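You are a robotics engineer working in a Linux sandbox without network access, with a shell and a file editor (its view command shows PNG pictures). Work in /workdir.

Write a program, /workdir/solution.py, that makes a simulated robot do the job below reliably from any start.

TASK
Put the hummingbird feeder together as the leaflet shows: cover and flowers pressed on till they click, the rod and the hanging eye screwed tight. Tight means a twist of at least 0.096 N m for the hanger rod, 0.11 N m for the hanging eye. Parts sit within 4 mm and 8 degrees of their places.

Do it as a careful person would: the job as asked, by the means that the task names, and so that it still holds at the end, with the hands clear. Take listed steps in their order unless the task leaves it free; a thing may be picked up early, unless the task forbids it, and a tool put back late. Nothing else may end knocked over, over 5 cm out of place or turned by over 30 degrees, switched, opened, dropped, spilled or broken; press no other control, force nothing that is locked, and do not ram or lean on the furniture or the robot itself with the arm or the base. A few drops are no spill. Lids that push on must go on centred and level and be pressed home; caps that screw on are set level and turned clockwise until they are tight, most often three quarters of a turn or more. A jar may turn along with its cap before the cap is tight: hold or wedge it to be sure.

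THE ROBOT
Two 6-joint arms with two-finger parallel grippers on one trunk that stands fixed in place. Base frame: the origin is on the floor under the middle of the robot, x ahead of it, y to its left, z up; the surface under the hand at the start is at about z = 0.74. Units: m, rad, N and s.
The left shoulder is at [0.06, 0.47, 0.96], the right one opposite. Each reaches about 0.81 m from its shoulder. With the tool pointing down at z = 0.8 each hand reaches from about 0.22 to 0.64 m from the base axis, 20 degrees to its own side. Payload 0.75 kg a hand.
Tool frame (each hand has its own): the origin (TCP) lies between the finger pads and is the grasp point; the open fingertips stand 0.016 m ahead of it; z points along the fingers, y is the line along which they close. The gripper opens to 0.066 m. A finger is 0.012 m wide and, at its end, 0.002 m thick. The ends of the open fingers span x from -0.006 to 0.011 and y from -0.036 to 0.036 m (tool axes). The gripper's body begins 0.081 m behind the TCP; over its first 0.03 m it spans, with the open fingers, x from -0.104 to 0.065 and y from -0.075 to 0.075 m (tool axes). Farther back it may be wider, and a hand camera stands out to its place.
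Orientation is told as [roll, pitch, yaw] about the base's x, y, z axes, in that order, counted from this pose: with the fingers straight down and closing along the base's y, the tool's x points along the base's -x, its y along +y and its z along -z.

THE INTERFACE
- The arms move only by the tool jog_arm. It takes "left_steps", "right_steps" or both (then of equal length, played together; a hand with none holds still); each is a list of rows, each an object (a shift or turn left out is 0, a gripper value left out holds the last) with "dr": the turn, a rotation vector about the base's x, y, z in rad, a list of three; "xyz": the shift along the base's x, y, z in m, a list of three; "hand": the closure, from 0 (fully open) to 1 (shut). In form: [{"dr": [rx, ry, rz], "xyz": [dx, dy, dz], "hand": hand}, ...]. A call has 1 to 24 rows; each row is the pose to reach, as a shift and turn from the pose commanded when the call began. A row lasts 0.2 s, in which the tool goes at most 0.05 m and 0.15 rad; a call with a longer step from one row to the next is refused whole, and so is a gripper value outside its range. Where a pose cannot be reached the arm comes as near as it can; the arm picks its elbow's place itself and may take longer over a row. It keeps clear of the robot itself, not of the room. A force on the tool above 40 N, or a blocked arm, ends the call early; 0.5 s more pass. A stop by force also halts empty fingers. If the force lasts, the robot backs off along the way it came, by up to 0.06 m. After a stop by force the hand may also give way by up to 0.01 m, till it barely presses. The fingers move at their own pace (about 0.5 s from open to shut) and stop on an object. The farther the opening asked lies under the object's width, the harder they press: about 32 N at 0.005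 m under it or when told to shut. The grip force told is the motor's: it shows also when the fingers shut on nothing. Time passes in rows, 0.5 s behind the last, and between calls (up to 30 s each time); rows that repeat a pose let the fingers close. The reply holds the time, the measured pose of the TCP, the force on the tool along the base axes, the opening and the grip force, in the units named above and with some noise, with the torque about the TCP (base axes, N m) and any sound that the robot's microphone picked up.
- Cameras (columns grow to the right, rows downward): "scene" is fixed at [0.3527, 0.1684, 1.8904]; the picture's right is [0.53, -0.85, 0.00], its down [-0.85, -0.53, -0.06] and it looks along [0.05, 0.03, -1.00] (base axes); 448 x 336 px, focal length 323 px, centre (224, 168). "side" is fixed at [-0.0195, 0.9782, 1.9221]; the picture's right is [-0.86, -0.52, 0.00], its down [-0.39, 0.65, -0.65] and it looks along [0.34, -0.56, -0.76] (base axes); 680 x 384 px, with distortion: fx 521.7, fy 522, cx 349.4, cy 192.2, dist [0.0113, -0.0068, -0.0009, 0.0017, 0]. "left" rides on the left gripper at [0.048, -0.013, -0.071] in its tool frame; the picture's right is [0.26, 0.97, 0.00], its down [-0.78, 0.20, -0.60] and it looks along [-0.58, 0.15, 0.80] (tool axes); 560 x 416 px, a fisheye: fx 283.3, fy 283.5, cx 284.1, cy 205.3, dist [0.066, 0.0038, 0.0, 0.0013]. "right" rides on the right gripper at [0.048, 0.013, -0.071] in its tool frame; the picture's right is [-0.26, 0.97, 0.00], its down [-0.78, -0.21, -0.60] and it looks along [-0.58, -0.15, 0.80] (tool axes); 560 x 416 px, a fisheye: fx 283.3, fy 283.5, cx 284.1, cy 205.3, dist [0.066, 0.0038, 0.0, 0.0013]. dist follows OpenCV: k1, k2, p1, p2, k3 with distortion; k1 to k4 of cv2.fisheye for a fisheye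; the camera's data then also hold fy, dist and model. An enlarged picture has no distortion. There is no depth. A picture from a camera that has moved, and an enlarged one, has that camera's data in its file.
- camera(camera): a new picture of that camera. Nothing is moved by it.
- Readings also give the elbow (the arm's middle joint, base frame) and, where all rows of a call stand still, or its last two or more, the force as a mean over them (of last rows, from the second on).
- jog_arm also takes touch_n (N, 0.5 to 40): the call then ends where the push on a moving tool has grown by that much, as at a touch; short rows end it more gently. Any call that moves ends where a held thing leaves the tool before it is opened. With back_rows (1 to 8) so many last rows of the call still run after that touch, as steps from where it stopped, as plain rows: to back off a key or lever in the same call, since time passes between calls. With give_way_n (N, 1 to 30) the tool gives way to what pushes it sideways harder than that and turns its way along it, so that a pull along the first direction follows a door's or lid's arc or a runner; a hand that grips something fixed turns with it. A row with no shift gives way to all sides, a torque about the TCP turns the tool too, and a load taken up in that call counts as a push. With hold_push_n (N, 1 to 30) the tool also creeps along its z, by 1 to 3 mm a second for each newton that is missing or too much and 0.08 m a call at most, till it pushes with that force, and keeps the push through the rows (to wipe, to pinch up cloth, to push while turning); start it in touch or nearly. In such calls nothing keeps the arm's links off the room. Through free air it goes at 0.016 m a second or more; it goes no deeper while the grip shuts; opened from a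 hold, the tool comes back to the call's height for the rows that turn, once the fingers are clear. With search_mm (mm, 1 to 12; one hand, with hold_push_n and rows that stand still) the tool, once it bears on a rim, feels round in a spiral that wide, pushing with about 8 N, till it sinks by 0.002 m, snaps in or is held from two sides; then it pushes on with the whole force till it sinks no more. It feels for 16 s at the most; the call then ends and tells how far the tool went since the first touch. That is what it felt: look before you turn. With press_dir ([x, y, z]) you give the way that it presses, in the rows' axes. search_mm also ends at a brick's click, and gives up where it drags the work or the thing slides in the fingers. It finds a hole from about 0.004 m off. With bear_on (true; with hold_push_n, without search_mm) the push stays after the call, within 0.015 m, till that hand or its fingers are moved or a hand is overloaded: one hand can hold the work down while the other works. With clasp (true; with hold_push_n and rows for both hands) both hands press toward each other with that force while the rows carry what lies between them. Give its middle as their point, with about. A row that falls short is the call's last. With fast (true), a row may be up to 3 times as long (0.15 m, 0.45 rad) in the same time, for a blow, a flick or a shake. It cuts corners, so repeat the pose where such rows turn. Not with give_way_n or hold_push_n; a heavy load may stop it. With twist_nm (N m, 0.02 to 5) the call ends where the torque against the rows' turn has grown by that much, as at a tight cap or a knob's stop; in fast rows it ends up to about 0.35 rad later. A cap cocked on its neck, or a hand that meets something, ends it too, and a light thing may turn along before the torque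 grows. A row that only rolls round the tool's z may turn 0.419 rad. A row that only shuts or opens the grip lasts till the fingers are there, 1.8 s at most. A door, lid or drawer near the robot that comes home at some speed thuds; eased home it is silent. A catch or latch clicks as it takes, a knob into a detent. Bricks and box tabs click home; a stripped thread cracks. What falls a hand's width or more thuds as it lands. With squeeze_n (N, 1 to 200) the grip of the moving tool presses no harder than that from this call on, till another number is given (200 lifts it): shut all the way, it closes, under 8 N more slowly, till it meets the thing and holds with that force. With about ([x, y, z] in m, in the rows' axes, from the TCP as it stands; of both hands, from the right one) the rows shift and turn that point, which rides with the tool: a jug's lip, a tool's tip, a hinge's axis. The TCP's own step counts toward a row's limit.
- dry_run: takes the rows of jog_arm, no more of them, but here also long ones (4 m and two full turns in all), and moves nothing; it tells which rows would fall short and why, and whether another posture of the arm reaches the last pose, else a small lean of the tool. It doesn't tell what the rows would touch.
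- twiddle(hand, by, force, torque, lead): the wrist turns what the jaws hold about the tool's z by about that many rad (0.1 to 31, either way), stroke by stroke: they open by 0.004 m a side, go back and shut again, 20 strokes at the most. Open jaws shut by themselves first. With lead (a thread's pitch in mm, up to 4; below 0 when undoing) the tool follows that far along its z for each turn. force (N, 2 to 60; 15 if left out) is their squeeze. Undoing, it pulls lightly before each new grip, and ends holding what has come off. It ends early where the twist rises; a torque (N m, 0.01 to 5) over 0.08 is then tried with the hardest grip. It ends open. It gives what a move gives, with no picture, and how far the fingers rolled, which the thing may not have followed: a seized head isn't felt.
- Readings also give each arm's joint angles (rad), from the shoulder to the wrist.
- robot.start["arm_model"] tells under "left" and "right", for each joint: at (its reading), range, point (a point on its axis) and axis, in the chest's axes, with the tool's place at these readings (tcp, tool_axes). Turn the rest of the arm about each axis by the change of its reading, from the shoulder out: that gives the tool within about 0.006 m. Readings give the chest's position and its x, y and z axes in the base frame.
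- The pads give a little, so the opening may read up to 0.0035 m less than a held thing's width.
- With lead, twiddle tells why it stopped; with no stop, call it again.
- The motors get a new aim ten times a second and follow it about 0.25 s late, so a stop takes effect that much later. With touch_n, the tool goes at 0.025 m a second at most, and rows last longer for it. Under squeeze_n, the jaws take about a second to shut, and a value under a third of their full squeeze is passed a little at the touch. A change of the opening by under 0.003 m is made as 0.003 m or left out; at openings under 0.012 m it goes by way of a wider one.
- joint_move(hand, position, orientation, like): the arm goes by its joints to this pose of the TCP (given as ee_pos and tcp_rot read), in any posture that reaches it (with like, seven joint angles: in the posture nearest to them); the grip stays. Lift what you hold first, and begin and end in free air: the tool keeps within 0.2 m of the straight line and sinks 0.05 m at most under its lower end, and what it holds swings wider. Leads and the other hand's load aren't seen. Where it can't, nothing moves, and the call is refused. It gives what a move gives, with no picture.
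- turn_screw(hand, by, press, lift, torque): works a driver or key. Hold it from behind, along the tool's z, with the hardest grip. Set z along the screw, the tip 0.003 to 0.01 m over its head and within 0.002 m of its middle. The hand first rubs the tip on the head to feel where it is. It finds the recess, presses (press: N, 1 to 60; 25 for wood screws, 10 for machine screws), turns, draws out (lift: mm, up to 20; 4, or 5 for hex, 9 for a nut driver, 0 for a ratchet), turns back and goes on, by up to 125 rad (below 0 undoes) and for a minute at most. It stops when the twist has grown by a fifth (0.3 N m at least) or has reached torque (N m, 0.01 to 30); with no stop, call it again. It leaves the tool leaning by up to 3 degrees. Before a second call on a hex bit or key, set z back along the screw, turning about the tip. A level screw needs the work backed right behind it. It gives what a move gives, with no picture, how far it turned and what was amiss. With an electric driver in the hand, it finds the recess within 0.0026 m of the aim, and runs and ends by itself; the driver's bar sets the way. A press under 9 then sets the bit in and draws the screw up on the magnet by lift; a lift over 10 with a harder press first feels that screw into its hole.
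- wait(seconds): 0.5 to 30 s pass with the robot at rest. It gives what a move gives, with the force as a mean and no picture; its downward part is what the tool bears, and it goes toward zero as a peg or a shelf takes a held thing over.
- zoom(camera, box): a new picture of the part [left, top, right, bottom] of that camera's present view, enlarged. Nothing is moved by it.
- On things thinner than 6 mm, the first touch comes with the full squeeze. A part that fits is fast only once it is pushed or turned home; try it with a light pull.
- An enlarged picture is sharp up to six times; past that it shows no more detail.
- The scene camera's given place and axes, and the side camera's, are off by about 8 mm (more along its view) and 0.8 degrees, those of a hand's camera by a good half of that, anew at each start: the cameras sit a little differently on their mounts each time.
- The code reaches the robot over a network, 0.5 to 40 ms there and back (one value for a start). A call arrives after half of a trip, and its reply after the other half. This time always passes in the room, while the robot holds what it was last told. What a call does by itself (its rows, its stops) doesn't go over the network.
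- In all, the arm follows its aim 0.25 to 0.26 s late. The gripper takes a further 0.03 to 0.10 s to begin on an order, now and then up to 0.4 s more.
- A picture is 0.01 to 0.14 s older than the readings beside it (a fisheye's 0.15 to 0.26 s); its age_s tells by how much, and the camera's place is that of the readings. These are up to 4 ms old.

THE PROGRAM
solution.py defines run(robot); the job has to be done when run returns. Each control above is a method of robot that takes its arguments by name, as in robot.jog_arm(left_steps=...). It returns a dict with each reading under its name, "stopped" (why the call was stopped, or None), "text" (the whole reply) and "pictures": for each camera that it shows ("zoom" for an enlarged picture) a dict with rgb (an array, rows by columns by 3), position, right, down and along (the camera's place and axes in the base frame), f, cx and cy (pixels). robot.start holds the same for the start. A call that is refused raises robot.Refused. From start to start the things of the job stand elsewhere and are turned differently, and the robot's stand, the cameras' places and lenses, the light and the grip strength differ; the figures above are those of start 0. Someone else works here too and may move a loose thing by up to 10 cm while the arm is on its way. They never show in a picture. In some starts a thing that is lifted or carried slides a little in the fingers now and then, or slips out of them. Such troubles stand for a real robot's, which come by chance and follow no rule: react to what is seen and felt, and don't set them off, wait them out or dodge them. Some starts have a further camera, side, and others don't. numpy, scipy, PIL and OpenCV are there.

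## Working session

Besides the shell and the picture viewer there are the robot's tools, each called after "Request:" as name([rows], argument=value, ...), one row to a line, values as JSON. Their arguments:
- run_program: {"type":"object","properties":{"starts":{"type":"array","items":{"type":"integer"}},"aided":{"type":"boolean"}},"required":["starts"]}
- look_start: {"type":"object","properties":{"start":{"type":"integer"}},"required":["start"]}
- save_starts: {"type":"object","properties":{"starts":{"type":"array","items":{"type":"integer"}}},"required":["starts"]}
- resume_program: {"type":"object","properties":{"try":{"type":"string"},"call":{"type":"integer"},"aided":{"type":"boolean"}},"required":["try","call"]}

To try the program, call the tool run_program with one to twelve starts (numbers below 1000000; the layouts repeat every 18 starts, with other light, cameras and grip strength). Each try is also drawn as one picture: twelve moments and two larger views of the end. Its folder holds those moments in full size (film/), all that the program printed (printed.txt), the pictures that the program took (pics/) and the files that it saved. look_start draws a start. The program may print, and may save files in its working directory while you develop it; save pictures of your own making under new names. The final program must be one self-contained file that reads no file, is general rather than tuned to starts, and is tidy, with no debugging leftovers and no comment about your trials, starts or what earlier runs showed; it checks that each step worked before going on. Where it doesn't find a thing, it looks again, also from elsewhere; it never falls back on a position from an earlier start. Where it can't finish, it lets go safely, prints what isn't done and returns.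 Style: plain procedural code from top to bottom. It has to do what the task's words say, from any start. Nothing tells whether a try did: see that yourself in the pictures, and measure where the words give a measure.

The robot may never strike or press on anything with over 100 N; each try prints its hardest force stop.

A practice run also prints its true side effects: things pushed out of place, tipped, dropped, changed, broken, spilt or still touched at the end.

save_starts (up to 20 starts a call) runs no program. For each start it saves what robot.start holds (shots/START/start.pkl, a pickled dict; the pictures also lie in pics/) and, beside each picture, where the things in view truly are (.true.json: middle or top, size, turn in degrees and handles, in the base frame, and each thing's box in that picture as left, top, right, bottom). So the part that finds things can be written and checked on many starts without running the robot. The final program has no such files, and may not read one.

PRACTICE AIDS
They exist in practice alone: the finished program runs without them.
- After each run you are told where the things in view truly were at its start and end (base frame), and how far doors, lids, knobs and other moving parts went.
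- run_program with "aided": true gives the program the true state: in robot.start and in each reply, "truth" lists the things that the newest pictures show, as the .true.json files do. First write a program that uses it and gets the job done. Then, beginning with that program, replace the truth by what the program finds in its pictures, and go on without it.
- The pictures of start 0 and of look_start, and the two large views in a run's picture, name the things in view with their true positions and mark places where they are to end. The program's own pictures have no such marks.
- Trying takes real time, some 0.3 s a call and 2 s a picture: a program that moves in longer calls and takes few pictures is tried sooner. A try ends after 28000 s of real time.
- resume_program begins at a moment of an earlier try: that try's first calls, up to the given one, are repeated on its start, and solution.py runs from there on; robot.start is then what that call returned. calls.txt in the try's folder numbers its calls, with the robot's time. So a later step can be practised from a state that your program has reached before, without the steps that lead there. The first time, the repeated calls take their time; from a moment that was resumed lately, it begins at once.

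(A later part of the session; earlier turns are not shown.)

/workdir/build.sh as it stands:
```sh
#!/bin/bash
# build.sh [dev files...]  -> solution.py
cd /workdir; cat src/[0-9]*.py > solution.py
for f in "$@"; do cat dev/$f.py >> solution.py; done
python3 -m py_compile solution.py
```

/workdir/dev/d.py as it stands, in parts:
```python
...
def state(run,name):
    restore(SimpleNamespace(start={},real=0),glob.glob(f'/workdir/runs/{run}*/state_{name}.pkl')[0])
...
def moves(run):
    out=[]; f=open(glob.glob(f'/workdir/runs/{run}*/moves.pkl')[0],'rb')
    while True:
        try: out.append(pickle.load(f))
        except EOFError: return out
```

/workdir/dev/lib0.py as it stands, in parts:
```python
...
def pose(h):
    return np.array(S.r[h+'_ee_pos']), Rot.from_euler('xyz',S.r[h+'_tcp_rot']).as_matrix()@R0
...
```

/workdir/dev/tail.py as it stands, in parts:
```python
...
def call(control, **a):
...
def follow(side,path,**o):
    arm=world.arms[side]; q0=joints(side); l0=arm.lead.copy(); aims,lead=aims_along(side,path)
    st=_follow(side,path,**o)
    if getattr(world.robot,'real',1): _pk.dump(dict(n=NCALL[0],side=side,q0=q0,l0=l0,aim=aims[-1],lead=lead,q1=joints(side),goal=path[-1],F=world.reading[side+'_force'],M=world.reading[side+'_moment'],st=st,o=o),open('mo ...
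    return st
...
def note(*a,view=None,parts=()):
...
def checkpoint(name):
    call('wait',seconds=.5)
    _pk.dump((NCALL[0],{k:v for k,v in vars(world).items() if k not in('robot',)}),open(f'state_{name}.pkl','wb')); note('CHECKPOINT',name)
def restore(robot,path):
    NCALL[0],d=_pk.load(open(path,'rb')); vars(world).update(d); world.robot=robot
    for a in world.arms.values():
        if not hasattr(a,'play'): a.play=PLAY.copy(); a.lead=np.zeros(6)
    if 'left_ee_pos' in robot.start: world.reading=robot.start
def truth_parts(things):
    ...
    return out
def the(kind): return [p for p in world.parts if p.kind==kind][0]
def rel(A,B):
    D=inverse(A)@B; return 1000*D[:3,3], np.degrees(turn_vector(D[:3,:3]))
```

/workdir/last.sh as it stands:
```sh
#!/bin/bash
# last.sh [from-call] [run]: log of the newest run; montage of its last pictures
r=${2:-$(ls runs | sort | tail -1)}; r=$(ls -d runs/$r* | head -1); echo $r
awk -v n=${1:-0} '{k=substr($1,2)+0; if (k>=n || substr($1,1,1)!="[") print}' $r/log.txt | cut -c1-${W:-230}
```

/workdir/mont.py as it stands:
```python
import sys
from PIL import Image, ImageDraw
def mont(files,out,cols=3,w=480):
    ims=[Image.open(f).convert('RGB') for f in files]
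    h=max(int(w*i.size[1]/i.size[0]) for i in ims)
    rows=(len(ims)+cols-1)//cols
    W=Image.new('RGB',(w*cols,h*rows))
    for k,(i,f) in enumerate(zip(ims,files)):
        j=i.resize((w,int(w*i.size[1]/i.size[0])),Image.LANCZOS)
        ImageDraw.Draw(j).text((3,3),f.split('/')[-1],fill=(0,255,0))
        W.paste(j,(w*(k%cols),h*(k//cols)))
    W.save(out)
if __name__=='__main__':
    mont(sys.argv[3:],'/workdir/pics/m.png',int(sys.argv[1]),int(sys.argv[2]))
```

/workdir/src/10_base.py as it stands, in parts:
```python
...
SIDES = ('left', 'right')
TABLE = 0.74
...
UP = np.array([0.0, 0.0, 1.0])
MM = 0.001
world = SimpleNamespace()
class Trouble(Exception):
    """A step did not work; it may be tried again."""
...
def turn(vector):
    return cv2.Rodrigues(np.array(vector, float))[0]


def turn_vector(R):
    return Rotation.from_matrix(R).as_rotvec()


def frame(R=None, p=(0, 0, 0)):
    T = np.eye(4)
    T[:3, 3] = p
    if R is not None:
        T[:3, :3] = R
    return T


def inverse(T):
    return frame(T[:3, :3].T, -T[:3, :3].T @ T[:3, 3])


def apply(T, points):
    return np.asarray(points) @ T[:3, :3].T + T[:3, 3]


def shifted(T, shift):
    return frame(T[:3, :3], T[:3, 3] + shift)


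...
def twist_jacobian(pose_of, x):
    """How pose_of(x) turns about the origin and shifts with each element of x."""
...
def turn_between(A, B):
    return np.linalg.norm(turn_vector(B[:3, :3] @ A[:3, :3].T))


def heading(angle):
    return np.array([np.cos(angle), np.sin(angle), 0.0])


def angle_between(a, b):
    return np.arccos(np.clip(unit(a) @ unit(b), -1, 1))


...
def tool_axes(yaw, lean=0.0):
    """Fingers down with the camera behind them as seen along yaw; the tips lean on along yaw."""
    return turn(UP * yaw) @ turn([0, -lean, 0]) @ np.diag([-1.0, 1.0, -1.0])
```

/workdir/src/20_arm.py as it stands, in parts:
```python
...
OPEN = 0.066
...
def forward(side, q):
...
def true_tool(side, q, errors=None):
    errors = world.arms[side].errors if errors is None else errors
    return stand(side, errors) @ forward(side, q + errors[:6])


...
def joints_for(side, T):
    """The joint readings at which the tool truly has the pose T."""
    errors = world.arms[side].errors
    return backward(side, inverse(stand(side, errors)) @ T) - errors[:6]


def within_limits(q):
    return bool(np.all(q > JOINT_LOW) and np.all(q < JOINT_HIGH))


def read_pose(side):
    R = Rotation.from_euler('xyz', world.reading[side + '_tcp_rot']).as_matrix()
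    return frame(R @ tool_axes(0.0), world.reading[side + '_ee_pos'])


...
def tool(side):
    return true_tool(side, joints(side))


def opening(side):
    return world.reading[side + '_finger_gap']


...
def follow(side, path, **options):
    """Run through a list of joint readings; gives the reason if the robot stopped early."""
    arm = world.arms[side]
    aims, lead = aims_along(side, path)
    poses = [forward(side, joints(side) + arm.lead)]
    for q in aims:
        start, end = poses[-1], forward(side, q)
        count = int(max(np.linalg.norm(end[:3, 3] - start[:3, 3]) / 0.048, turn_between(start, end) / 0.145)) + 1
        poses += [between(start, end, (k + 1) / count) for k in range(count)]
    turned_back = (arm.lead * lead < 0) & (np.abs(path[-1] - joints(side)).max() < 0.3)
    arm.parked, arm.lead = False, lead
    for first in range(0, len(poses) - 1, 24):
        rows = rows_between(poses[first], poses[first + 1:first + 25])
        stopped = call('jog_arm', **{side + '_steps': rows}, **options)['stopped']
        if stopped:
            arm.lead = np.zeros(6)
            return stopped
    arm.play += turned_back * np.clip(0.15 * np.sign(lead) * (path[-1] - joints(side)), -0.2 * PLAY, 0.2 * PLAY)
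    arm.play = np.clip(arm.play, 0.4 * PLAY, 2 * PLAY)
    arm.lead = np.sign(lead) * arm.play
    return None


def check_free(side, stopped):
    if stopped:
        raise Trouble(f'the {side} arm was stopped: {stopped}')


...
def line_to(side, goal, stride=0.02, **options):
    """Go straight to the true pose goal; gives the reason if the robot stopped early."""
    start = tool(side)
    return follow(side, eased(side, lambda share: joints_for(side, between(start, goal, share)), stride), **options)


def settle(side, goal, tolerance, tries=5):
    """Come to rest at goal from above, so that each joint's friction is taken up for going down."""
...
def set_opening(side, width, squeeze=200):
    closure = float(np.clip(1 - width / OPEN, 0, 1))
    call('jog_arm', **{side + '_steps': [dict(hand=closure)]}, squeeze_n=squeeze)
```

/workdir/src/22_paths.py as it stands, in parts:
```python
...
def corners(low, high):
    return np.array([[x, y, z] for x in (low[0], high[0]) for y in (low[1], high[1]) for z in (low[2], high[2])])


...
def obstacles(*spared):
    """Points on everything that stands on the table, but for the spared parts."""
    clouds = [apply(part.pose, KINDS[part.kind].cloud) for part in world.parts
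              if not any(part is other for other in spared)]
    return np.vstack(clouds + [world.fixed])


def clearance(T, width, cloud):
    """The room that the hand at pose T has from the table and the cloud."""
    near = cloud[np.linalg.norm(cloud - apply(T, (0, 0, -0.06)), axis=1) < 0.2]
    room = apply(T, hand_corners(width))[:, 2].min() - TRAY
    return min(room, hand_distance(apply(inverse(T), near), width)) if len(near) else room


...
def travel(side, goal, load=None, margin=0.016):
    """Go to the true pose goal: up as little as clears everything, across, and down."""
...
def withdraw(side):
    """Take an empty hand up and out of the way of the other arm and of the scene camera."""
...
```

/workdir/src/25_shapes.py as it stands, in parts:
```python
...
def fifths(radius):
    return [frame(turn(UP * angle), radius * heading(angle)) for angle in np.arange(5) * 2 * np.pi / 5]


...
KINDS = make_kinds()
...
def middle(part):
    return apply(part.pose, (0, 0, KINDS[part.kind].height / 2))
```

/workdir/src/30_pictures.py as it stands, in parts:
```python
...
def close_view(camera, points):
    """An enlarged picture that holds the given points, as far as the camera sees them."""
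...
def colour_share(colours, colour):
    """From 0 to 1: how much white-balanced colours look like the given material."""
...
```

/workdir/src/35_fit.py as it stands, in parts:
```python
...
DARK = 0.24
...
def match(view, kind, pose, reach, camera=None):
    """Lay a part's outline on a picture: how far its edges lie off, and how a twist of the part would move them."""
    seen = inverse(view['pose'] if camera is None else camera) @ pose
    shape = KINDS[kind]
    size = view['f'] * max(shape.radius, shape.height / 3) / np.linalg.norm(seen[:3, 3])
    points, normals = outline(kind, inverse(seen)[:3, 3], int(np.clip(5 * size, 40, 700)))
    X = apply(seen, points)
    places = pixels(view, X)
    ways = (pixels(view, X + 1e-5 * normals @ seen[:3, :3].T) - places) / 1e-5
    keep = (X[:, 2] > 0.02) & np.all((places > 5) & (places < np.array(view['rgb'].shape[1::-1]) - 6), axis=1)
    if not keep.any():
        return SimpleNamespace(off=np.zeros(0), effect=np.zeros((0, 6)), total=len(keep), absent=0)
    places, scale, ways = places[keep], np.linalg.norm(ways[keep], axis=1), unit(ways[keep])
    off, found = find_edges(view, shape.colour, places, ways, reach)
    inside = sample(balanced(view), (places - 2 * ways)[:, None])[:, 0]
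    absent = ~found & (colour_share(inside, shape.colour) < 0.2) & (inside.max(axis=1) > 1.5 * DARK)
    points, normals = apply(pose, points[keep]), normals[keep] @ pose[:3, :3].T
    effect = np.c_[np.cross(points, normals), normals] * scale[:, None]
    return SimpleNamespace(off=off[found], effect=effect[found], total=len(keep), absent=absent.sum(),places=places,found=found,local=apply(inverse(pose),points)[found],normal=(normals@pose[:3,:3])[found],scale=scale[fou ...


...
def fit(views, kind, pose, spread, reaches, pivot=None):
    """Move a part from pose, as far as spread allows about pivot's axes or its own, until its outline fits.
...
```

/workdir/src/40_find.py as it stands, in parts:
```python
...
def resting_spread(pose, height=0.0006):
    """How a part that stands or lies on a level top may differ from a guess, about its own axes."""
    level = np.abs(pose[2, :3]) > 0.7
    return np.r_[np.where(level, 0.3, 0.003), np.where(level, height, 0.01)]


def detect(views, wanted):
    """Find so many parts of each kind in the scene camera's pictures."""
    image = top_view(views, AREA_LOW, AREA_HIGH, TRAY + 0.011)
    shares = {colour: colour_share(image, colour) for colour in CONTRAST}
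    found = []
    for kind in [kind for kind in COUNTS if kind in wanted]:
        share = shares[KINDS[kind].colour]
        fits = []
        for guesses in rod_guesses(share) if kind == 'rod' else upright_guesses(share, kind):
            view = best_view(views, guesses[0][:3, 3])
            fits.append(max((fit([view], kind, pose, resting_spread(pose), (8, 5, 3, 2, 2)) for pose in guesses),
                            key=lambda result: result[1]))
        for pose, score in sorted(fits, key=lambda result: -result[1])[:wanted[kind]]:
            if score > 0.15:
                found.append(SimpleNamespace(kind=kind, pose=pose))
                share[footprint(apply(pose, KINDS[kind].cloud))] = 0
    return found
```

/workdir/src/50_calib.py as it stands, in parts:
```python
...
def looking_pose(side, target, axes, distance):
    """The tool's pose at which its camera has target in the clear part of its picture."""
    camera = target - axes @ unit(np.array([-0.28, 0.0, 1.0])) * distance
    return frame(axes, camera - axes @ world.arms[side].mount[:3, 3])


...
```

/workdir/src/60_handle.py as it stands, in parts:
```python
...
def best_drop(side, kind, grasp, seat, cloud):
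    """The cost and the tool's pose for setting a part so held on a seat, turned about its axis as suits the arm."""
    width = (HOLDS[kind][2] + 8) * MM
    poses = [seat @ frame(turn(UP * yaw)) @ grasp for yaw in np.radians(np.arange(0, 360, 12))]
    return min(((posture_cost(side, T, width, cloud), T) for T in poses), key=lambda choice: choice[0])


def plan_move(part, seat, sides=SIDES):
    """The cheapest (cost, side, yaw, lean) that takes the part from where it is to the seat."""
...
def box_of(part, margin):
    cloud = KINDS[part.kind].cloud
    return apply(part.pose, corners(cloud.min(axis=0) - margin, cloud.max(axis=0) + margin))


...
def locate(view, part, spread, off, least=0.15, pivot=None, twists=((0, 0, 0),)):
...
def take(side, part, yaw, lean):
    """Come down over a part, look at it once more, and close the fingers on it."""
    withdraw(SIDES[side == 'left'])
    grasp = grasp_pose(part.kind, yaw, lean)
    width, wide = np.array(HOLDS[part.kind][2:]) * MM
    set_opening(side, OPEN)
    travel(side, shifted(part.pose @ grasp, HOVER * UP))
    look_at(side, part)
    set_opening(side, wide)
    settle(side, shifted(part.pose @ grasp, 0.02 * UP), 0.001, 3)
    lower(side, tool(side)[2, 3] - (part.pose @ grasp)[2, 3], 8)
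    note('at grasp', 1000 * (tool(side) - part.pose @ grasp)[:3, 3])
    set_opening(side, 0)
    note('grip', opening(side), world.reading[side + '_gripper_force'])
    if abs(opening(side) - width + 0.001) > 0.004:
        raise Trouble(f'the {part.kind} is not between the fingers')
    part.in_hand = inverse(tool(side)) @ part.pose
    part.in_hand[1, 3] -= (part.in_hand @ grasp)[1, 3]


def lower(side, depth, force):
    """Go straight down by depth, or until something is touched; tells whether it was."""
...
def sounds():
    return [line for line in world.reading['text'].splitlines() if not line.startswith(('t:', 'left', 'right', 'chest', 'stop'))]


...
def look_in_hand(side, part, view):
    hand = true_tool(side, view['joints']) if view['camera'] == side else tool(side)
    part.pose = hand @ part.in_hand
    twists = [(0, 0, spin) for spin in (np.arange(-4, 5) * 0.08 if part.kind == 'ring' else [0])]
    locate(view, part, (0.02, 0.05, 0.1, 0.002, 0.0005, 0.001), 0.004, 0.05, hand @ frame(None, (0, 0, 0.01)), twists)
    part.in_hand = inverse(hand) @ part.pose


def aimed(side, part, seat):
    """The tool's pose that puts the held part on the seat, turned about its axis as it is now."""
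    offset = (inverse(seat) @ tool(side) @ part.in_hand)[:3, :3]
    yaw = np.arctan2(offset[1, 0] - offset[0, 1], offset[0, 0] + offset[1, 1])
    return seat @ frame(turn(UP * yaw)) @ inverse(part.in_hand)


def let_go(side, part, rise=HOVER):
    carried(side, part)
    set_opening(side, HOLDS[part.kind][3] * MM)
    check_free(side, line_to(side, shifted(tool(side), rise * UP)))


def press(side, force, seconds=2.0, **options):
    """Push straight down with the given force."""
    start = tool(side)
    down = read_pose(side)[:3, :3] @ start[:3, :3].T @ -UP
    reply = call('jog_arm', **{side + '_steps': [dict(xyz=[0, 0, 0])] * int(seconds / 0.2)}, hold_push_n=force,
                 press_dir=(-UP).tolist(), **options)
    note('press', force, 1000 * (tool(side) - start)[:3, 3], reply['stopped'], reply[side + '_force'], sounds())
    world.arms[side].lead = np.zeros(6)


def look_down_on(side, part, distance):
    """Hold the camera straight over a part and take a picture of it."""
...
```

```bash
cd /workdir && cat > dev/t6.py <<'E'
from d import *
state('022','cover')
np.set_printoptions(precision=1,suppress=True,linewidth=170)
for m in moves('022'):
    if m['n'] in (135,136,137,156): print(m['n'],np.round(m['q0'],2).tolist(),1000*m['l0'],1000*m['lead'],'want',1000*(m['goal']-m['q0']),'miss',1000*(m['q1']-m['goal']))
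# torque against lead
def torques(side,q,F,M):
    T=forward(side,q); J=twist_jacobian(lambda y: forward(side,y),q)
    return J[:3].T@(np.array(M)+np.cross(T[:3,3],F))+J[3:].T@np.array(F)
np.set_printoptions(precision=2,suppress=True,linewidth=170)
for run in ('017_start6','018','022'):
  for side in SIDES:
    R=[m for m in moves(run) if m['side']==side and not m['st']]
    if not R: continue
    t=np.array([torques(side,m['q1'],m['F'],m['M']) for m in R]); s=np.sign([m['lead'] for m in R])
    print(run,side,[f"{np.median(t[s[:,j]>0,j]):.2f}/{np.median(t[s[:,j]<0,j]):.2f}+-{np.std(t[s[:,j]>0,j]):.2f}" for j in range(6)])
E
python3 dev/t6.py 2>&1 | grep -v Warn
```

```text
135 [-0.7, 1.08, 0.69, -0.14, 0.95, -2.71] [-3.4 21.4 -3.5 -1.8 -2.2 -1.6] [-3.4 21.4  3.5 -1.8 -2.2  1.6] want [   5.8  -33.5  145.3  -46.1 -175.4   56.3] miss [ 0.5 -7.3 14.9 -2.5 -7.2  1.4]
136 [-0.69, 1.04, 0.85, -0.19, 0.77, -2.65] [-3.4 21.4  3.2 -1.8 -2.2  1.6] [-3.4 21.4  3.2 -1.8 -2.2  1.6] want [ -0.5   7.3 -14.9   2.5   7.2  -1.4] miss [-0.4 -3.8  2.7  5.3 -3.6 -0.1]
137 [-0.69, 1.05, 0.83, -0.18, 0.77, -2.66] [-3.4 21.4  3.2 -1.8 -2.2  1.6] [-3.4 21.4  3.2 -1.8 -2.2  1.6] want [  0.1  37.8  -0.1  -9.1 -36.7  12.5] miss [-1.9  2.5  4.4 -4.5  5.   1.2]
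156 [-0.57, 0.87, 1.16, 0.04, 1.63, 0.01] [-3.  21.7  3.2 -1.6 -2.5  1.6] [-3.  21.7  3.2 -1.6 -2.5  1.6] want [  0.1  28.5   2.4   0.  -31.    0.2] miss [ -0.9 -12.1  -3.3  -1.5  16.4   0.2]
017_start6 left ['-0.03/0.04+-0.59', '-0.97/0.23+-1.45', '-1.79/2.94+-0.88', '-0.01/-0.01+-0.21', '1.29/-0.54+-1.75', '0.00/0.01+-0.03']
017_start6 right ['-0.04/0.19+-0.66', '-0.95/0.10+-1.43', '-1.55/2.60+-1.08', '0.03/0.06+-0.15', '1.36/-0.25+-1.60', '-0.00/0.01+-0.03']
018 left ['-0.15/0.09+-0.33', '-1.17/2.18+-0.64', '-1.00/1.42+-0.84', '0.03/0.08+-0.09', '-0.02/-0.09+-0.80', '0.02/0.03+-0.03']
022 left ['-0.07/0.05+-0.07', '-0.93/1.78+-0.62', '-0.89/2.19+-0.27', '0.01/0.07+-0.10', '-0.25/-0.07+-1.30', '0.00/0.01+-0.02']
```

```bash
cd /workdir && python3 - <<'E'
p='src/60_handle.py'; s=open(p).read()
s=s.replace("""    down = read_pose(side)[:3, :3] @ start[:3, :3].T @ -UP
""","")
s=s.replace("""    world.arms[side].lead = np.zeros(6)
""","""    return bool(sounds())
""")
s=s.replace("settle(side, shifted(part.pose @ grasp, 0.02 * UP), 0.001, 3)","settle(side, shifted(part.pose @ grasp, 0.014 * UP), 0.001, 3)")
open(p,'w').write(s)
p='src/20_arm.py'; s=open(p).read()
s=s.replace("""            arm.lead = np.zeros(6)
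            return stopped""","""            arm.lead = lead * ('as far along' in stopped)
            return stopped""")
open(p,'w').write(s)
E
cat > dev/r6.py <<'E'
def run(robot):
    restore(robot,'/workdir/runs/022_start0/state_cover.pkl')
    bowl, ring, cover = the('bowl'), the('ring'), the('cover')
    side='left'
    cover.pose=frame(turn(UP*np.arctan2(cover.pose[1,0],cover.pose[0,0])),(*cover.pose[:2,3],TABLE+.0275))
    view=look_down_on(side,cover,.19); locate(view,cover,resting_spread(cover.pose),.004); note(1000*cover.pose[:3,3])
    flowers=sorted([p for p in world.parts if p.kind=='flower'],key=lambda p:-p.pose[1,3])
    for k,fl in enumerate(flowers[:3]):
        seat=lambda: cover.pose@fifths(.044)[k]@frame(None,(0,0,.0035))
        cost, side, yaw, lean = plan_move(fl, seat()); note('PLAN',cost,side,yaw,lean)
        take(side,fl,yaw,lean)
        goal = best_drop(side,'flower',inverse(fl.in_hand),seat(),obstacles(fl))[1]
        travel(side, shifted(goal,0.025*UP), fl)
        for n in range(2):
            view=close_view(side,box_of(cover,.005))
            look_in_hand(side,fl,view)
            locate(view,cover,resting_spread(cover.pose),0.003)
            goal=aimed(side,fl,seat())
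            settle(side,shifted(goal,0.0105*UP),0.0005)
            note('settled',1000*(tool(side)-goal)[:3,3])
        lower(side,0.014,4); note('z',1000*(tool(side)-goal)[:3,3])
        for f in (8,14,20,28):
            if press(side,f,1.2): break
        note('z',1000*(tool(side)-goal)[:3,3])
        press(side,1); 
        let_go(side,fl,.03)
        view=close_view(side,box_of(cover,.005)); locate(view,cover,resting_spread(cover.pose),0.003); locate(view,fl,(.05,.05,.1,.002,.002,.002),.003); note('flower',rel(seat(),fl.pose))
    checkpoint('fl3')
E
./build.sh tail r6
```

```text
(no output)
```

Request:
resume_program(try="022_start0", call=164)

```text
start 0: the program crashed; ended at 386 s after 41 calls; force stops 0; side effects: feeder flower3 is still touched; feeder flower3 does not stay where it was left; picture: runs/023_start0/film.png
truly, at the start (base frame, m): nectar bowl middle [0.559, 0.286, 0.757], turned -135.0 degrees; perch ring middle [0.45, 0.585, 0.751], turned -90.0 degrees; ant moat middle [0.693, -0.178, 0.752], turned 27.0 degrees; feeder cover middle [0.565, 0.023, 0.757], turned -94.0 degrees; feeding flower middle [0.364, 0.07, 0.754], turned -90.0 degrees; feeding flower middle [0.364, 0.008, 0.754], turned -90.0 degrees; feeding flower middle [0.364, -0.054, 0.754], turned -90.0 degrees; feeding flower middle [0.447, 0.099, 0.754], turned -168.0 degrees; feeding flower middle [0.55, 0.13, 0.75], turned 11.0 degrees; hanger rod middle [0.618, 0.606, 0.753], turned -180.0 degrees; hanging eye middle [0.422, -0.117, 0.765], turned -90.0 degrees; cream parts tray middle [0.482, -0.025, 0.747], turned -90.0 degrees
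truly, at the end (base frame, m): nectar bowl middle [0.43, 0.237, 0.757], turned -146.0 degrees; perch ring middle [0.429, 0.237, 0.759], turned -176.0 degrees; ant moat middle [0.693, -0.178, 0.752], turned 27.0 degrees; feeder cover middle [0.43, 0.237, 0.781], turned 113.0 degrees; feeding flower middle [0.364, 0.07, 0.754], turned -90.0 degrees; feeding flower middle [0.364, 0.008, 0.754], turned -90.0 degrees; feeding flower middle [0.364, -0.054, 0.754], turned -90.0 degrees; feeding flower middle [0.457, 0.204, 0.803], turned 137.0 degrees; feeding flower middle [0.407, 0.199, 0.781], turned 161.0 degrees; hanger rod middle [0.618, 0.606, 0.753], turned -180.0 degrees; cream parts tray middle [0.482, -0.025, 0.747], turned -90.0 degrees; hummingbird feeder leaflet middle [0.814, 0.287, 0.873], turned -92.0 degrees; cream parts tray middle [0.49, 0.596, 0.747], turned -90.0 degrees
Traceback (most recent call last):
  File "solution.py", line 1206, in run
    locate(view,cover,resting_spread(cover.pose),0.003)
    ~~~~~~^^^^^^^^^^^^^^^^^^^^^^^^^^^^^^^^^^^^^^^^^^^^^
  File "solution.py", line 1036, in locate
    raise Trouble(f'the {part.kind} is not where it was')
<run_path>.Trouble: the cover is not where it was
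```

```bash
cd /workdir && W=200 ./last.sh; python3 mont.py 4 420 $(ls runs/023*/v*.jpg | head -8)
```

```text
runs/023_start0
[168] locate cover 0.79 [-0.28  0.35 -0.38] [0.05 0.1  0.08] v0168_1
[168] [431.49 240.64 767.12]
[168] PLAN 0.6630285464959456 left 4.71238898038469 0.17453292519943295
[171] locate flower 0.55 [1.   0.92 1.66] [ -0.04  -0.02 -22.2 ] v0171_2
[175] lower 14.7 [ -0.98   0.35 -15.42] False [3.6, -2.4, 1.9] []
[175] at grasp [-0.89  0.09 -0.76]
[176] grip 0.0254 31.9
[181] locate flower 0.54 [-0.06 -0.72 -0.86] [ 0.12 -0.3   0.98] v0181_3
[181] locate cover 0.18 [-0.63 -0.48 -1.23] [ 0.02 -0.08 -0.08] v0181_4
[185] settled [ 0.33  0.14 10.78]
[186] locate flower 0.43 [ 0.04  0.28 -0.22] [ 0.28  0.23 -0.4 ] v0186_5
[186] locate cover 0.19 [0.2  0.29 1.48] [ 0.18 -0.12  0.1 ] v0186_6
[187] settled [-0.3  -0.05 11.45]
[188] lower 14.0 [  0.11   0.11 -10.7 ] True [-1.4, 0.9, 1.6] []
[188] z [-0.19  0.06  0.75]
[189] press 8 [ 1.97 -1.49 -1.01] None [-3.2, 2.7, 13.8] ['heard: snap']
[189] z [ 1.78 -1.43 -0.27]
[190] press 1 [-0.83  0.66 -0.2 ] None [-1.4, 0.6, 2.1] []
[193] locate cover 0.15 [ 0.47 -1.42  1.01] [-0.05  0.04 -0.13] v0193_7
[193] locate flower 0.22 [-0.51 -0.18  1.63] [-0.72 -0.29 -0.88] v0193_8
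[193] flower (array([-0.37,  0.14,  0.1 ]), array([  1.31,   0.74, -95.96]))
[193] PLAN 0.4655988423094301 left 5.969026041820607 0.0
[196] locate flower 0.74 [-0.41 -0.36  1.9 ] [ 0.02  0.01 -1.29] v0196_9
[200] lower 12.4 [ -0.32  -0.41 -12.1 ] False [-1.0, 1.1, 2.4] []
[200] at grasp [-0.94 -0.32  0.33]
[201] grip 0.0254 32.1
[205] locate flower 0.72 [ 0.22 -0.65 -0.89] [-0.89 -0.92 -0.96] v0205_10
[205] locate cover 0.11 [-0.23  0.38 -1.95] [-0.03  0.03  0.06] v0205_11
```

View /workdir/pics/m.png

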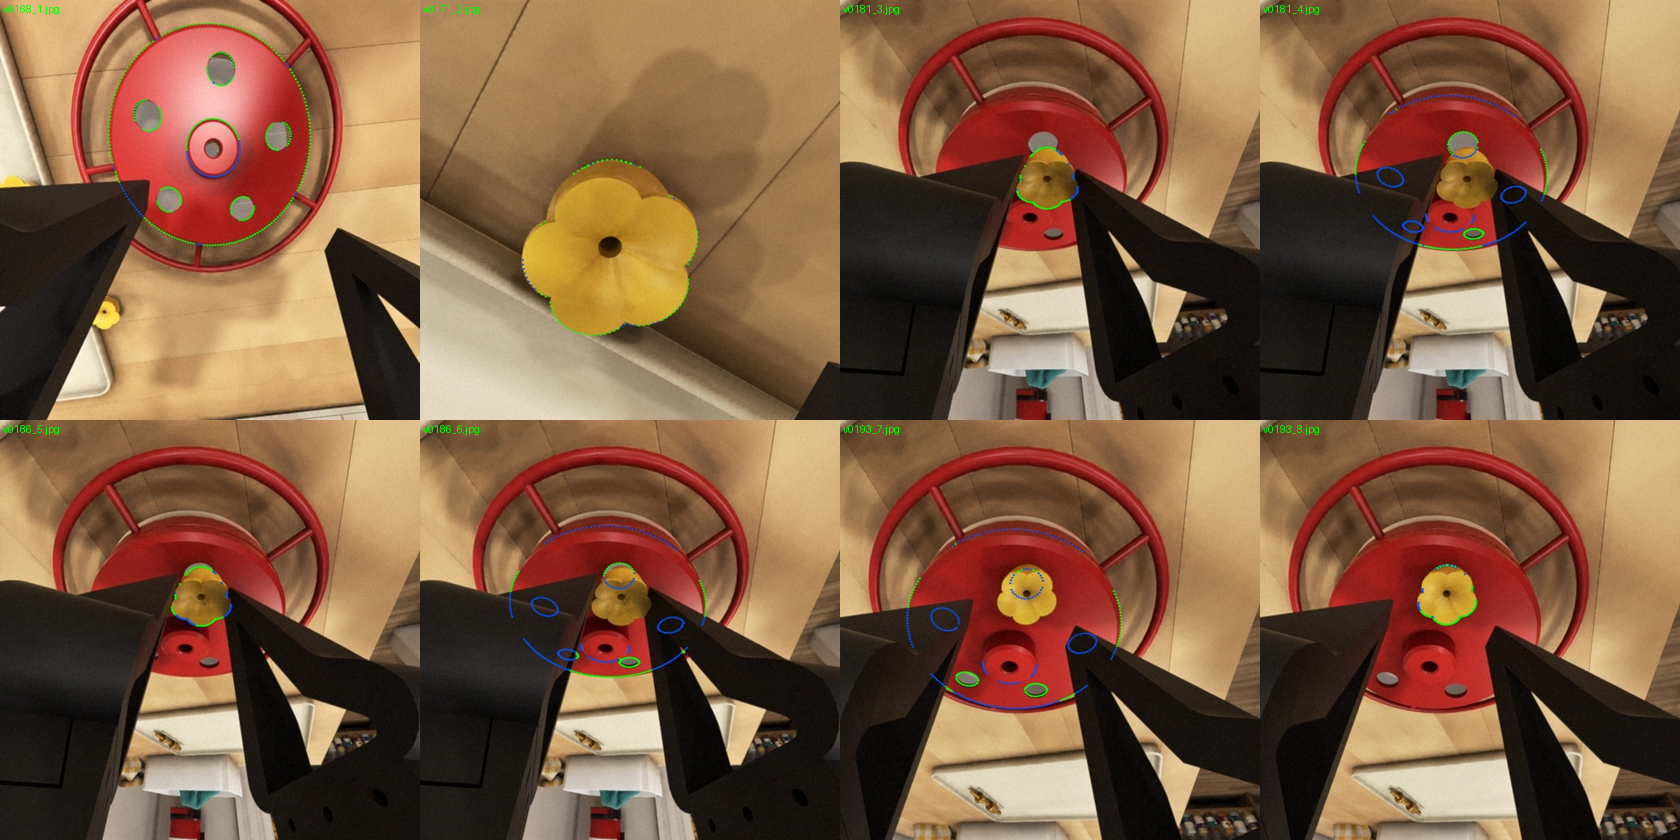

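```bash
cd /workdir && python3 - <<'E'
p='src/35_fit.py'; s=open(p).read()
s=s.replace("""    absent = ~found & (colour_share(inside, shape.colour) < 0.2) & (inside.max(axis=1) > 1.5 * DARK)
""","""    material = np.max([colour_share(inside, colour) for colour in {shape.colour, 'red', 'gold'}], axis=0)
    absent = ~found & (material < 0.2) & (inside.max(axis=1) > 1.5 * DARK)
""")
open(p,'w').write(s)
E
cat > src/60_handle.py <<'E'

# ---------------------------------------------------------------- planning grips

# height of the grip on the part, how far the fingertips reach past it, width there, opening to come with
HOLDS = dict(bowl=(26, 9, 17.4, 34), ring=(7.3, 4.5, 5.7, 18), cover=(21, 6, 32, 46), flower=(20, 8, 26, 40),
             rod=(46, 2, 18, 30), moat=(13, 7, 50, 64), eye=(11, 6, 17.6, 34))
HOVER = 0.045


def grasp_pose(kind, yaw, lean):
    """The tool's pose in the part's axes."""
    height, past = np.array(HOLDS[kind][:2]) * MM
    R = tool_axes(yaw, lean)
    point = height * UP + (0.092 * heading(yaw - np.pi / 2) if kind == 'ring' else 0)
    return frame(R, point + R[:, 2] * (past - 0.016))


def grasp_yaws(part):
    if part.kind == 'eye':
        return np.radians([90, 270])
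    if part.kind == 'flower':
        return np.radians(np.arange(18, 360, 36))
    if part.kind == 'ring':
        return np.radians(np.arange(5) * 72 + 126)
    if part.kind == 'rod':
        upward = np.arctan2(part.pose[2, 1], part.pose[2, 0])
        return upward + np.radians(np.r_[-20:21:5, 160:201:5])
    return np.radians(np.arange(0, 360, 15))


def grasp_leans(part):
    if part.kind in ('ring', 'bowl'):
        return [0.0]
    return np.radians(np.arange(-90, -44, 5) if part.kind == 'rod' else np.arange(-50, 51, 10))


def posture_cost(side, T, width, cloud, least=0.002):
    """How awkward it is to come down to the pose T; inf where it cannot be done."""
    cost = 0.0
    for height in (0, 0.02, HOVER):
        q = joints_for(side, shifted(T, height * UP))
        if not within_limits(q):
            return np.inf
        cost = max(cost, 0.3 * abs(q[3]) + 0.05 * abs(q[5]) + 1.5 * max(0, 0.9 - q[2]) + 1.5 * max(0, 0.7 - q[4]))
    room = min(clearance(shifted(T, height * UP), width, cloud) for height in (0, 0.015, 0.03))
    lean = angle_between(T[:3, 2], -UP)
    return cost + 40 * max(0, 0.01 - room) + 0.7 * lean ** 2 + 0.15 * lean if room > least else np.inf


def best_pick(side, part, lean, cloud):
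    width = HOLDS[part.kind][3] * MM
    return min((posture_cost(side, part.pose @ grasp_pose(part.kind, yaw, lean), width, cloud), yaw)
               for yaw in grasp_yaws(part))


def best_drop(side, kind, grasp, seat, cloud):
    """The cost and the tool's pose for setting a part so held on a seat, turned about the upright as suits the arm."""
    width, centre = (HOLDS[kind][2] + 8) * MM, frame(None, apply(seat, (0, 0, KINDS[kind].height / 2)))
    poses = [centre @ frame(turn(UP * yaw)) @ inverse(centre) @ seat @ grasp for yaw in np.radians(np.arange(0, 360, 12))]
    return min(((posture_cost(side, T, width, cloud), T) for T in poses), key=lambda choice: choice[0])


def plan_move(part, seat, sides=SIDES):
    """The cheapest (cost, side, lean) that takes the part from where it is to the seat."""
    cloud, plans = obstacles(part), []
    for side in sides:
        for lean in grasp_leans(part):
            cost, yaw = best_pick(side, part, lean, cloud)
            if np.isfinite(cost):
                cost += best_drop(side, part.kind, grasp_pose(part.kind, yaw, lean), seat, cloud)[0]
                plans.append((cost, side, lean))
    return min(plans, default=(np.inf, 'left', 0.0))


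# ---------------------------------------------------------------- looking at parts from near by

def box_of(part, margin):
    cloud = KINDS[part.kind].cloud
    return apply(part.pose, corners(cloud.min(axis=0) - margin, cloud.max(axis=0) + margin))


def reaches(view, part, off):
    """Ever shorter search lengths for a part that may lie so far off."""
    reach = off * view['f'] / np.linalg.norm(middle(part) - view['pose'][:3, 3])
    return [r for r in (40, 28, 20, 14, 10, 7) if r < reach] + [7, 5, 3, 3, 2, 2]


def locate(view, part, spread, off, least=0.15, pivot=None, twists=((0, 0, 0),)):
    pivot = part.pose if pivot is None else pivot
    starts = [pivot @ frame(turn(spin)) @ inverse(pivot) @ part.pose for spin in twists]
    pose, score = max((fit([view], part.kind, start, spread, reaches(view, part, off), pivot) for start in starts),
                      key=lambda result: result[1])
    note('locate', part.kind, round(score, 2), 1000 * (pose - part.pose)[:3, 3], np.degrees(turn_vector(pose[:3, :3] @ part.pose[:3, :3].T)), view=view, parts=[(part.kind, pose)])
    if score < least:
        raise Trouble(f'the {part.kind} is not where it was')
    part.pose = pose


def look_at(side, part, off=0.005):
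    spins = [-0.4, 0, 0.4] if part.kind == 'flower' else [0]
    locate(close_view(side, box_of(part, off + 0.003)), part, resting_spread(part.pose, 2e-5), off,
           twists=[(0, 0, spin) for spin in spins])


def look_in_hand(side, part, view):
    hand = true_tool(side, view['joints'])
    part.pose = hand @ part.in_hand
    twists = [(0, 0, spin) for spin in (np.arange(-4, 5) * 0.08 if part.kind == 'ring' else [0])]
    locate(view, part, (0.02, 0.05, 0.1, 0.002, 0.0005, 0.0003), 0.004, 0.05, hand @ frame(None, (0, 0, 0.01)), twists)
    part.in_hand = inverse(hand) @ part.pose


def the(kind):
    return next(part for part in world.parts if part.kind == kind)


def feeder_base():
    """The part of the feeder that tells best where it stands."""
    return the('cover') if the('cover').seated else the('bowl')


def look_at_feeder(view, least=0.05):
    base = feeder_base()
    before = base.pose
    locate(view, base, resting_spread(base.pose, 2e-5) * (0.1, 0.1, 1, 1, 1, 1), 0.004, least)
    for part in world.parts:
        if part.seated and part is not base:
            part.pose = base.pose @ inverse(before) @ part.pose


def look_down_on(side, part, distance):
    """Hold the camera straight over a part and take a picture of it."""
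    cloud = obstacles()
    poses = [looking_pose(side, middle(part), tool_axes(yaw, -0.27), distance) for yaw in np.radians(np.arange(0, 360, 20))]
    cost, T = min(((posture_cost(side, T, OPEN, cloud) + 0.1 * turn_between(T, tool(side)), T) for T in poses),
                  key=lambda choice: choice[0])
    if not np.isfinite(cost):
        raise Trouble(f'the {side} hand cannot look down on the {part.kind}')
    set_opening(side, OPEN)
    travel(side, T)
    return close_view(side, box_of(part, 0.012))


# ---------------------------------------------------------------- taking, carrying and setting down

def sounds():
    return [line for line in world.reading['text'].splitlines() if not line.startswith(('t:', 'left', 'right', 'chest', 'stop'))]


def lower(side, depth, force):
    """Go straight down by depth, or until something is touched; tells whether it was."""
    start, count = tool(side), int(max(depth, 0) / 0.003) + 1
    path = [joints_for(side, shifted(start, -depth * UP * min(1, k / count))) for k in range(1, count + 2)]
    stopped = follow(side, path, touch_n=force)
    note('lower', round(1000 * depth, 1), 1000 * (tool(side) - start)[:3, 3], bool(stopped), world.reading[side + '_force'], sounds())
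    return bool(stopped)


def press(side, force, seconds=1.6, **options):
    """Push straight down with the given force; tells whether something clicked."""
    start = tool(side)
    reply = call('jog_arm', **{side + '_steps': [dict(xyz=[0, 0, 0])] * round(seconds / 0.2)}, hold_push_n=force,
                 press_dir=[0, 0, -1], **options)
    note('press', force, 1000 * (tool(side) - start)[:3, 3], reply['stopped'], reply[side + '_force'], sounds())
    return bool(sounds())


def pick_pose(side, part, lean):
    cost, yaw = best_pick(side, part, lean, obstacles(part))
    if not np.isfinite(cost):
        raise Trouble(f'the {side} hand cannot get at the {part.kind}')
    return part.pose @ grasp_pose(part.kind, yaw, lean)


def take(side, part, lean):
    """Come down over a part, look at it once more, and close the fingers on it."""
    withdraw(SIDES[side == 'left'])
    width, wide = np.array(HOLDS[part.kind][2:]) * MM
    set_opening(side, OPEN)
    travel(side, shifted(pick_pose(side, part, lean), HOVER * UP))
    look_at(side, part)
    goal = pick_pose(side, part, lean)
    set_opening(side, wide)
    if turn_between(tool(side), goal) > 0.1:
        travel(side, shifted(goal, HOVER * UP))
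    settle(side, shifted(goal, 0.015 * UP), 0.001, 3)
    lower(side, tool(side)[2, 3] - goal[2, 3], 8)
    note('at grasp', 1000 * (tool(side) - goal)[:3, 3])
    set_opening(side, 0)
    note('grip', opening(side), world.reading[side + '_gripper_force'])
    if abs(opening(side) - width + 0.001) > 0.004:
        raise Trouble(f'the {part.kind} is not between the fingers')
    part.in_hand = inverse(tool(side)) @ part.pose
    part.in_hand[1, 3] -= (inverse(tool(side)) @ goal)[1, 3]


def aimed(side, part, seat):
    """The tool's pose that puts the held part on the seat, turned about the upright as it is now."""
    centre = frame(None, (0, 0, KINDS[part.kind].height / 2))
    offset = (tool(side) @ part.in_hand)[:3, :3] @ seat[:3, :3].T
    yaw = np.arctan2(offset[1, 0] - offset[0, 1], offset[0, 0] + offset[1, 1])
    return frame(turn(UP * yaw) @ seat[:3, :3], (seat @ centre)[:3, 3]) @ inverse(part.in_hand @ centre)


def carry_over(side, part, seat, height):
    cost, goal = best_drop(side, part.kind, inverse(part.in_hand), seat, obstacles(part))
    if not np.isfinite(cost):
        raise Trouble(f'the {side} hand cannot bring the {part.kind} to its place')
    check_free(side, line_to(side, shifted(tool(side), 0.02 * UP), 0.01))
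    travel(side, shifted(goal, height * UP), part)


def let_go(side, part, rise=HOVER):
    part.pose = tool(side) @ part.in_hand
    set_opening(side, HOLDS[part.kind][3] * MM)
    check_free(side, line_to(side, shifted(tool(side), rise * UP)))
E
cat > src/70_steps.py <<'E'


# ---------------------------------------------------------------- the steps of the leaflet

# the part's height on the feeder's base part when it is home, and how far above that it first meets the feeder
SEATS = dict(ring=(12.6, 21.4), cover=(27.5, 6.5), flower=(3.5, 7.5), rod=(-4.2, 31), moat=(99.4, 31.7), eye=(123.4, 8))


def seat_of(kind, hole=None):
    place = np.eye(4) if hole is None else fifths(0.044)[hole]
    return feeder_base().pose @ shifted(place, SEATS[kind][0] * MM * UP)


def insert(side, part, hole=None):
    """Line the held part up over its seat by sight and lower it; gives how far above the seat it comes to rest."""
    mouth = SEATS[part.kind][1] * MM
    carry_over(side, part, seat_of(part.kind, hole), mouth + 0.018)
    for _ in range(2):
        view = close_view(side, np.vstack([box_of(feeder_base(), 0.005), apply(tool(side) @ part.in_hand, KINDS[part.kind].cloud)]))
        look_in_hand(side, part, view)
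        if part.kind != 'cover':
            look_at_feeder(view)
        goal = aimed(side, part, seat_of(part.kind, hole))
        settle(side, shifted(goal, (mouth + 0.004) * UP), 0.0005)
        note('settled', 1000 * (tool(side) - goal)[:3, 3])
    lower(side, mouth + 0.008, 4)
    note('z', 1000 * (tool(side) - goal)[:3, 3])
    return tool(side)[2, 3] - goal[2, 3]
E
python3 - <<'E'
p='/workdir/src/40_find.py'; s=open(p).read()
s=s.replace("SimpleNamespace(kind=kind, pose=pose))","SimpleNamespace(kind=kind, pose=pose, seated=False))")
open(p,'w').write(s)
p='/workdir/dev/tail.py'; s=open(p).read()
s=s.replace("def the(kind): return [p for p in world.parts if p.kind==kind][0]\n","")
s=s.replace("    if 'left_ee_pos' in robot.start:","    for p in world.parts: p.seated=getattr(p,'seated',False)\n    if 'left_ee_pos' in robot.start:")
open(p,'w').write(s)
E
cat > dev/r6.py <<'E'
def run(robot):
    restore(robot,'/workdir/runs/022_start0/state_cover.pkl')
    bowl, ring, cover = the('bowl'), the('ring'), the('cover')
    side='left'
    cover.pose=frame(turn(UP*np.arctan2(cover.pose[1,0],cover.pose[0,0])),(*cover.pose[:2,3],TABLE+.0275))
    bowl.pose[:2,3]=ring.pose[:2,3]=cover.pose[:2,3]
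    bowl.seated=ring.seated=cover.seated=True
    look_at_feeder(look_down_on(side,cover,.19))
    flowers=sorted([p for p in world.parts if p.kind=='flower'],key=lambda p:-p.pose[1,3])
    for k,fl in enumerate(flowers):
        cost, side, lean = plan_move(fl, seat_of('flower',k)); note('PLAN',cost,side,lean)
        take(side,fl,lean)
        insert(side,fl,k)
        for f in (8,14,20,28):
            if press(side,f,1.2): break
        press(side,1)
        let_go(side,fl,.03)
        view=close_view(side,box_of(cover,.005)); look_at_feeder(view); locate(view,fl,(.05,.05,.1,.002,.002,.002),.003,0); note('flower',rel(seat_of('flower',k),fl.pose))
        fl.seated=True
    checkpoint('flowers')
    rod=the('rod')
    cost, side, lean = plan_move(rod, seat_of('rod'),['left']); note('PLAN',cost,side,lean)
    take(side,rod,lean)
    checkpoint('rodheld')
    insert(side,rod)
    checkpoint('rodin')
E
./build.sh tail r6
```

```text
(no output)
```

Request:
resume_program(try="022_start0", call=164)

```text
start 0: the program crashed; ended at 578 s after 146 calls; force stops 0; side effects: feeder tray l is still touched; picture: runs/024_start0/film.png
truly, at the start (base frame, m): nectar bowl middle [0.559, 0.286, 0.757], turned -135.0 degrees; perch ring middle [0.45, 0.585, 0.751], turned -90.0 degrees; ant moat middle [0.693, -0.178, 0.752], turned 27.0 degrees; feeder cover middle [0.565, 0.023, 0.757], turned -94.0 degrees; feeding flower middle [0.364, 0.07, 0.754], turned -90.0 degrees; feeding flower middle [0.364, 0.008, 0.754], turned -90.0 degrees; feeding flower middle [0.364, -0.054, 0.754], turned -90.0 degrees; feeding flower middle [0.447, 0.099, 0.754], turned -168.0 degrees; feeding flower middle [0.55, 0.13, 0.75], turned 11.0 degrees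; hanger rod middle [0.618, 0.606, 0.753], turned -180.0 degrees; hanging eye middle [0.422, -0.117, 0.765], turned -90.0 degrees; cream parts tray middle [0.482, -0.025, 0.747], turned -90.0 degrees
truly, at the end (base frame, m): nectar bowl middle [0.438, 0.231, 0.757], turned -146.0 degrees; perch ring middle [0.437, 0.231, 0.759], turned -176.0 degrees; ant moat middle [0.693, -0.178, 0.752], turned 27.0 degrees; feeder cover middle [0.438, 0.231, 0.781], turned 114.0 degrees; feeding flower middle [0.478, 0.249, 0.781], turned -16.0 degrees; feeding flower middle [0.434, 0.275, 0.781], turned 54.0 degrees; feeding flower middle [0.395, 0.241, 0.782], turned 137.0 degrees; feeding flower middle [0.467, 0.198, 0.781], turned 125.0 degrees; feeding flower middle [0.416, 0.193, 0.781], turned 11.0 degrees; hanger rod middle [0.619, 0.606, 0.753], turned -180.0 degrees; hanging eye middle [0.422, -0.117, 0.765], turned -90.0 degrees; cream parts tray middle [0.491, 0.596, 0.747], turned -90.0 degrees; small white wash tub middle [0.657, 0.885, 0.782], turned -90.0 degrees; teal t-shirt middle [0.656, 0.899, 0.777], its own corners (two of the hem, then the upper outer ends) [[0.573, 0.89, 0.746], [0.643, 0.904, 0.745], [0.702, 0.802, 0.745], [0.597, 0.974, 0.745]], the middle of its top edge [0.745, 0.874, 0.746], 20% lying open; checked napkin middle [0.895, 0.868, 0.765], its own corners [[0.95, 0.929, 0.765], [0.924, 0.809, 0.741], [0.938, 0.79, 0.741], [0.85, 0.966, 0.741]], 20% lying open; hummingbird feeder leaflet middle [0.814, 0.287, 0.873], turned -92.0 degrees
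Traceback (most recent call last):
  File "solution.py", line 1288, in run
    take(side,rod,lean)
    ~~~~^^^^^^^^^^^^^^^
  File "solution.py", line 1145, in take
    raise Trouble(f'the {part.kind} is not between the fingers')
<run_path>.Trouble: the rod is not between the fingers
```

```bash
cd /workdir && W=150 ./last.sh | grep -v "locate\|settled\|grip\|lower 1[3-6].* False" ; ./last.sh | tail -22 | grep locate; python3 mont.py 4 420 $(ls runs/024*/v*.jpg | tail -8)
```

```text
runs/024_start0
[168] PLAN 0.7140898914957409 left 0.17453292519943295
[176] lower 16.1 [-1.88  1.12 -8.21] True [-2.0, 1.9, -0.8] []
[176] at grasp [-1.43  1.73  7.89]
[190] lower 15.5 [  1.01  -0.98 -12.04] True [-1.6, 1.3, 2.2] []
[190] z [ 0.52 -1.05 -0.31]
[191] press 8 [ 3.   -1.92 -0.42] None [-0.9, 0.5, 12.8] []
[192] press 14 [ 1.15 -0.76 -0.89] None [-3.6, 3.3, 17.6] ['heard: snap']
[193] press 1 [-1.76  1.11  0.1 ] None [0.2, 0.2, 3.3] []
[196] flower (array([-0.29,  0.69,  0.57]), array([  2.12,  -0.38, 114.78]))
[196] PLAN 0.46408063222051354 left 0.0
[202] at grasp [-0.03 -0.12  0.33]
[216] lower 15.5 [ -0.5    0.24 -10.71] True [-2.8, 2.1, -0.1] []
[216] z [-0.39  0.04  0.55]
[217] press 8 [ 2.98 -2.26 -0.21] None [-2.9, 1.8, 12.1] []
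[218] press 14 [ 1.24 -0.25 -1.2 ] None [-4.3, 2.7, 18.7] ['heard: snap']
[219] press 1 [-2.05  1.2   0.21] None [0.2, -0.7, 1.8] []
[222] flower (array([-0.2 , -0.31,  0.18]), array([0.29, 0.04, 9.53]))
[222] PLAN 0.23215484603894174 left 0.0
[228] at grasp [-1.    1.64 -1.63]
[242] lower 15.5 [ -0.    -0.41 -10.42] True [-1.9, 0.4, 2.3] []
[242] z [ 0.4  -0.28  0.53]
[243] press 8 [ 2.78 -1.37 -1.3 ] None [-1.7, 0.0, 11.3] ['heard: snap']
[244] press 1 [-0.61  0.27  0.21] None [0.4, -1.0, 2.1] []
[247] flower (array([ 0.35, -0.47, -0.21]), array([-0.4 ,  0.56, 87.46]))
[247] PLAN 0.2253190274280938 left 0.0
[253] lower 17.2 [ -0.9    1.24 -17.72] False [-0.5, 0.4, 3.2] []
[253] at grasp [-0.73  0.99 -0.48]
[264] lower 15.5 [  0.14  -0.18 -11.81] True [-1.6, 0.3, 2.6] []
[264] z [ 0.26 -0.2   0.29]
[265] press 8 [ 2.68 -1.27 -0.2 ] None [-3.6, 2.2, 13.2] []
[266] press 14 [ 0.53 -0.26 -1.3 ] None [-2.1, 1.7, 18.5] ['heard: snap']
[267] press 1 [-1.74  0.8   0.31] None [-0.7, 0.1, 0.8] []
[270] flower (array([ 0.38, -0.72, -0.42]), array([-0.94,  0.71, 10.5 ]))
[270] PLAN 0.5115286365982618 left 0.17453292519943295
[277] at grasp [-0.14  0.45  0.11]
[291] lower 15.5 [-0.08  0.03 -5.33] True [-1.1, 1.1, -1.2] []
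[291] z [-0.02  0.26  6.23]
[292] press 8 [ 1.54 -0.83 -0.1 ] None [-1.2, 1.3, 12.0] []
[293] press 14 [ 0.32 -0.19 -0.09] None [-2.6, 2.0, 19.0] []
[294] press 20 [ 0.72 -0.37 -0.3 ] None [-4.9, 3.5, 24.3] []
[295] press 28 [ 1.01 -0.46 -0.11] None [-7.5, 6.0, 31.8] []
[296] press 1 [-2.36  1.11  0.5 ] None [-2.5, 2.0, 1.0] []
[299] flower (array([-2.53, -0.85,  4.92]), array([ 0.51,  0.22, 23.21]))
[300] CHECKPOINT flowers
[300] PLAN 2.0035683842171728 left -0.7853981633974483
[309] at grasp [ 0.18 -0.18  0.63]
[283] locate flower 0.55 [ 0.33  0.12 -0.02] [-0.34  0.61  0.23] v0283_31
[283] locate cover 0.12 [0.41 0.41 0.  ] [-0.   -0.   -0.52] v0283_32
[287] locate flower 0.54 [-0.13  0.07  0.04] [-0.02  1.17  0.56] v0287_33
[287] locate cover 0.18 [ 0.15 -0.53  0.  ] [-0.   -0.   -0.06] v0287_34
[299] locate cover 0.17 [ 0.66 -1.81 -0.  ] [-0.    0.   -0.18] v0299_35
[299] locate flower 0.75 [ 1.95 -0.75 -1.2 ] [-0.2   0.17 -2.01] v0299_36
[305] locate rod 0.5 [ 0.14 -0.16  0.  ] [ 0.04 -0.    0.08] v0305_37
```

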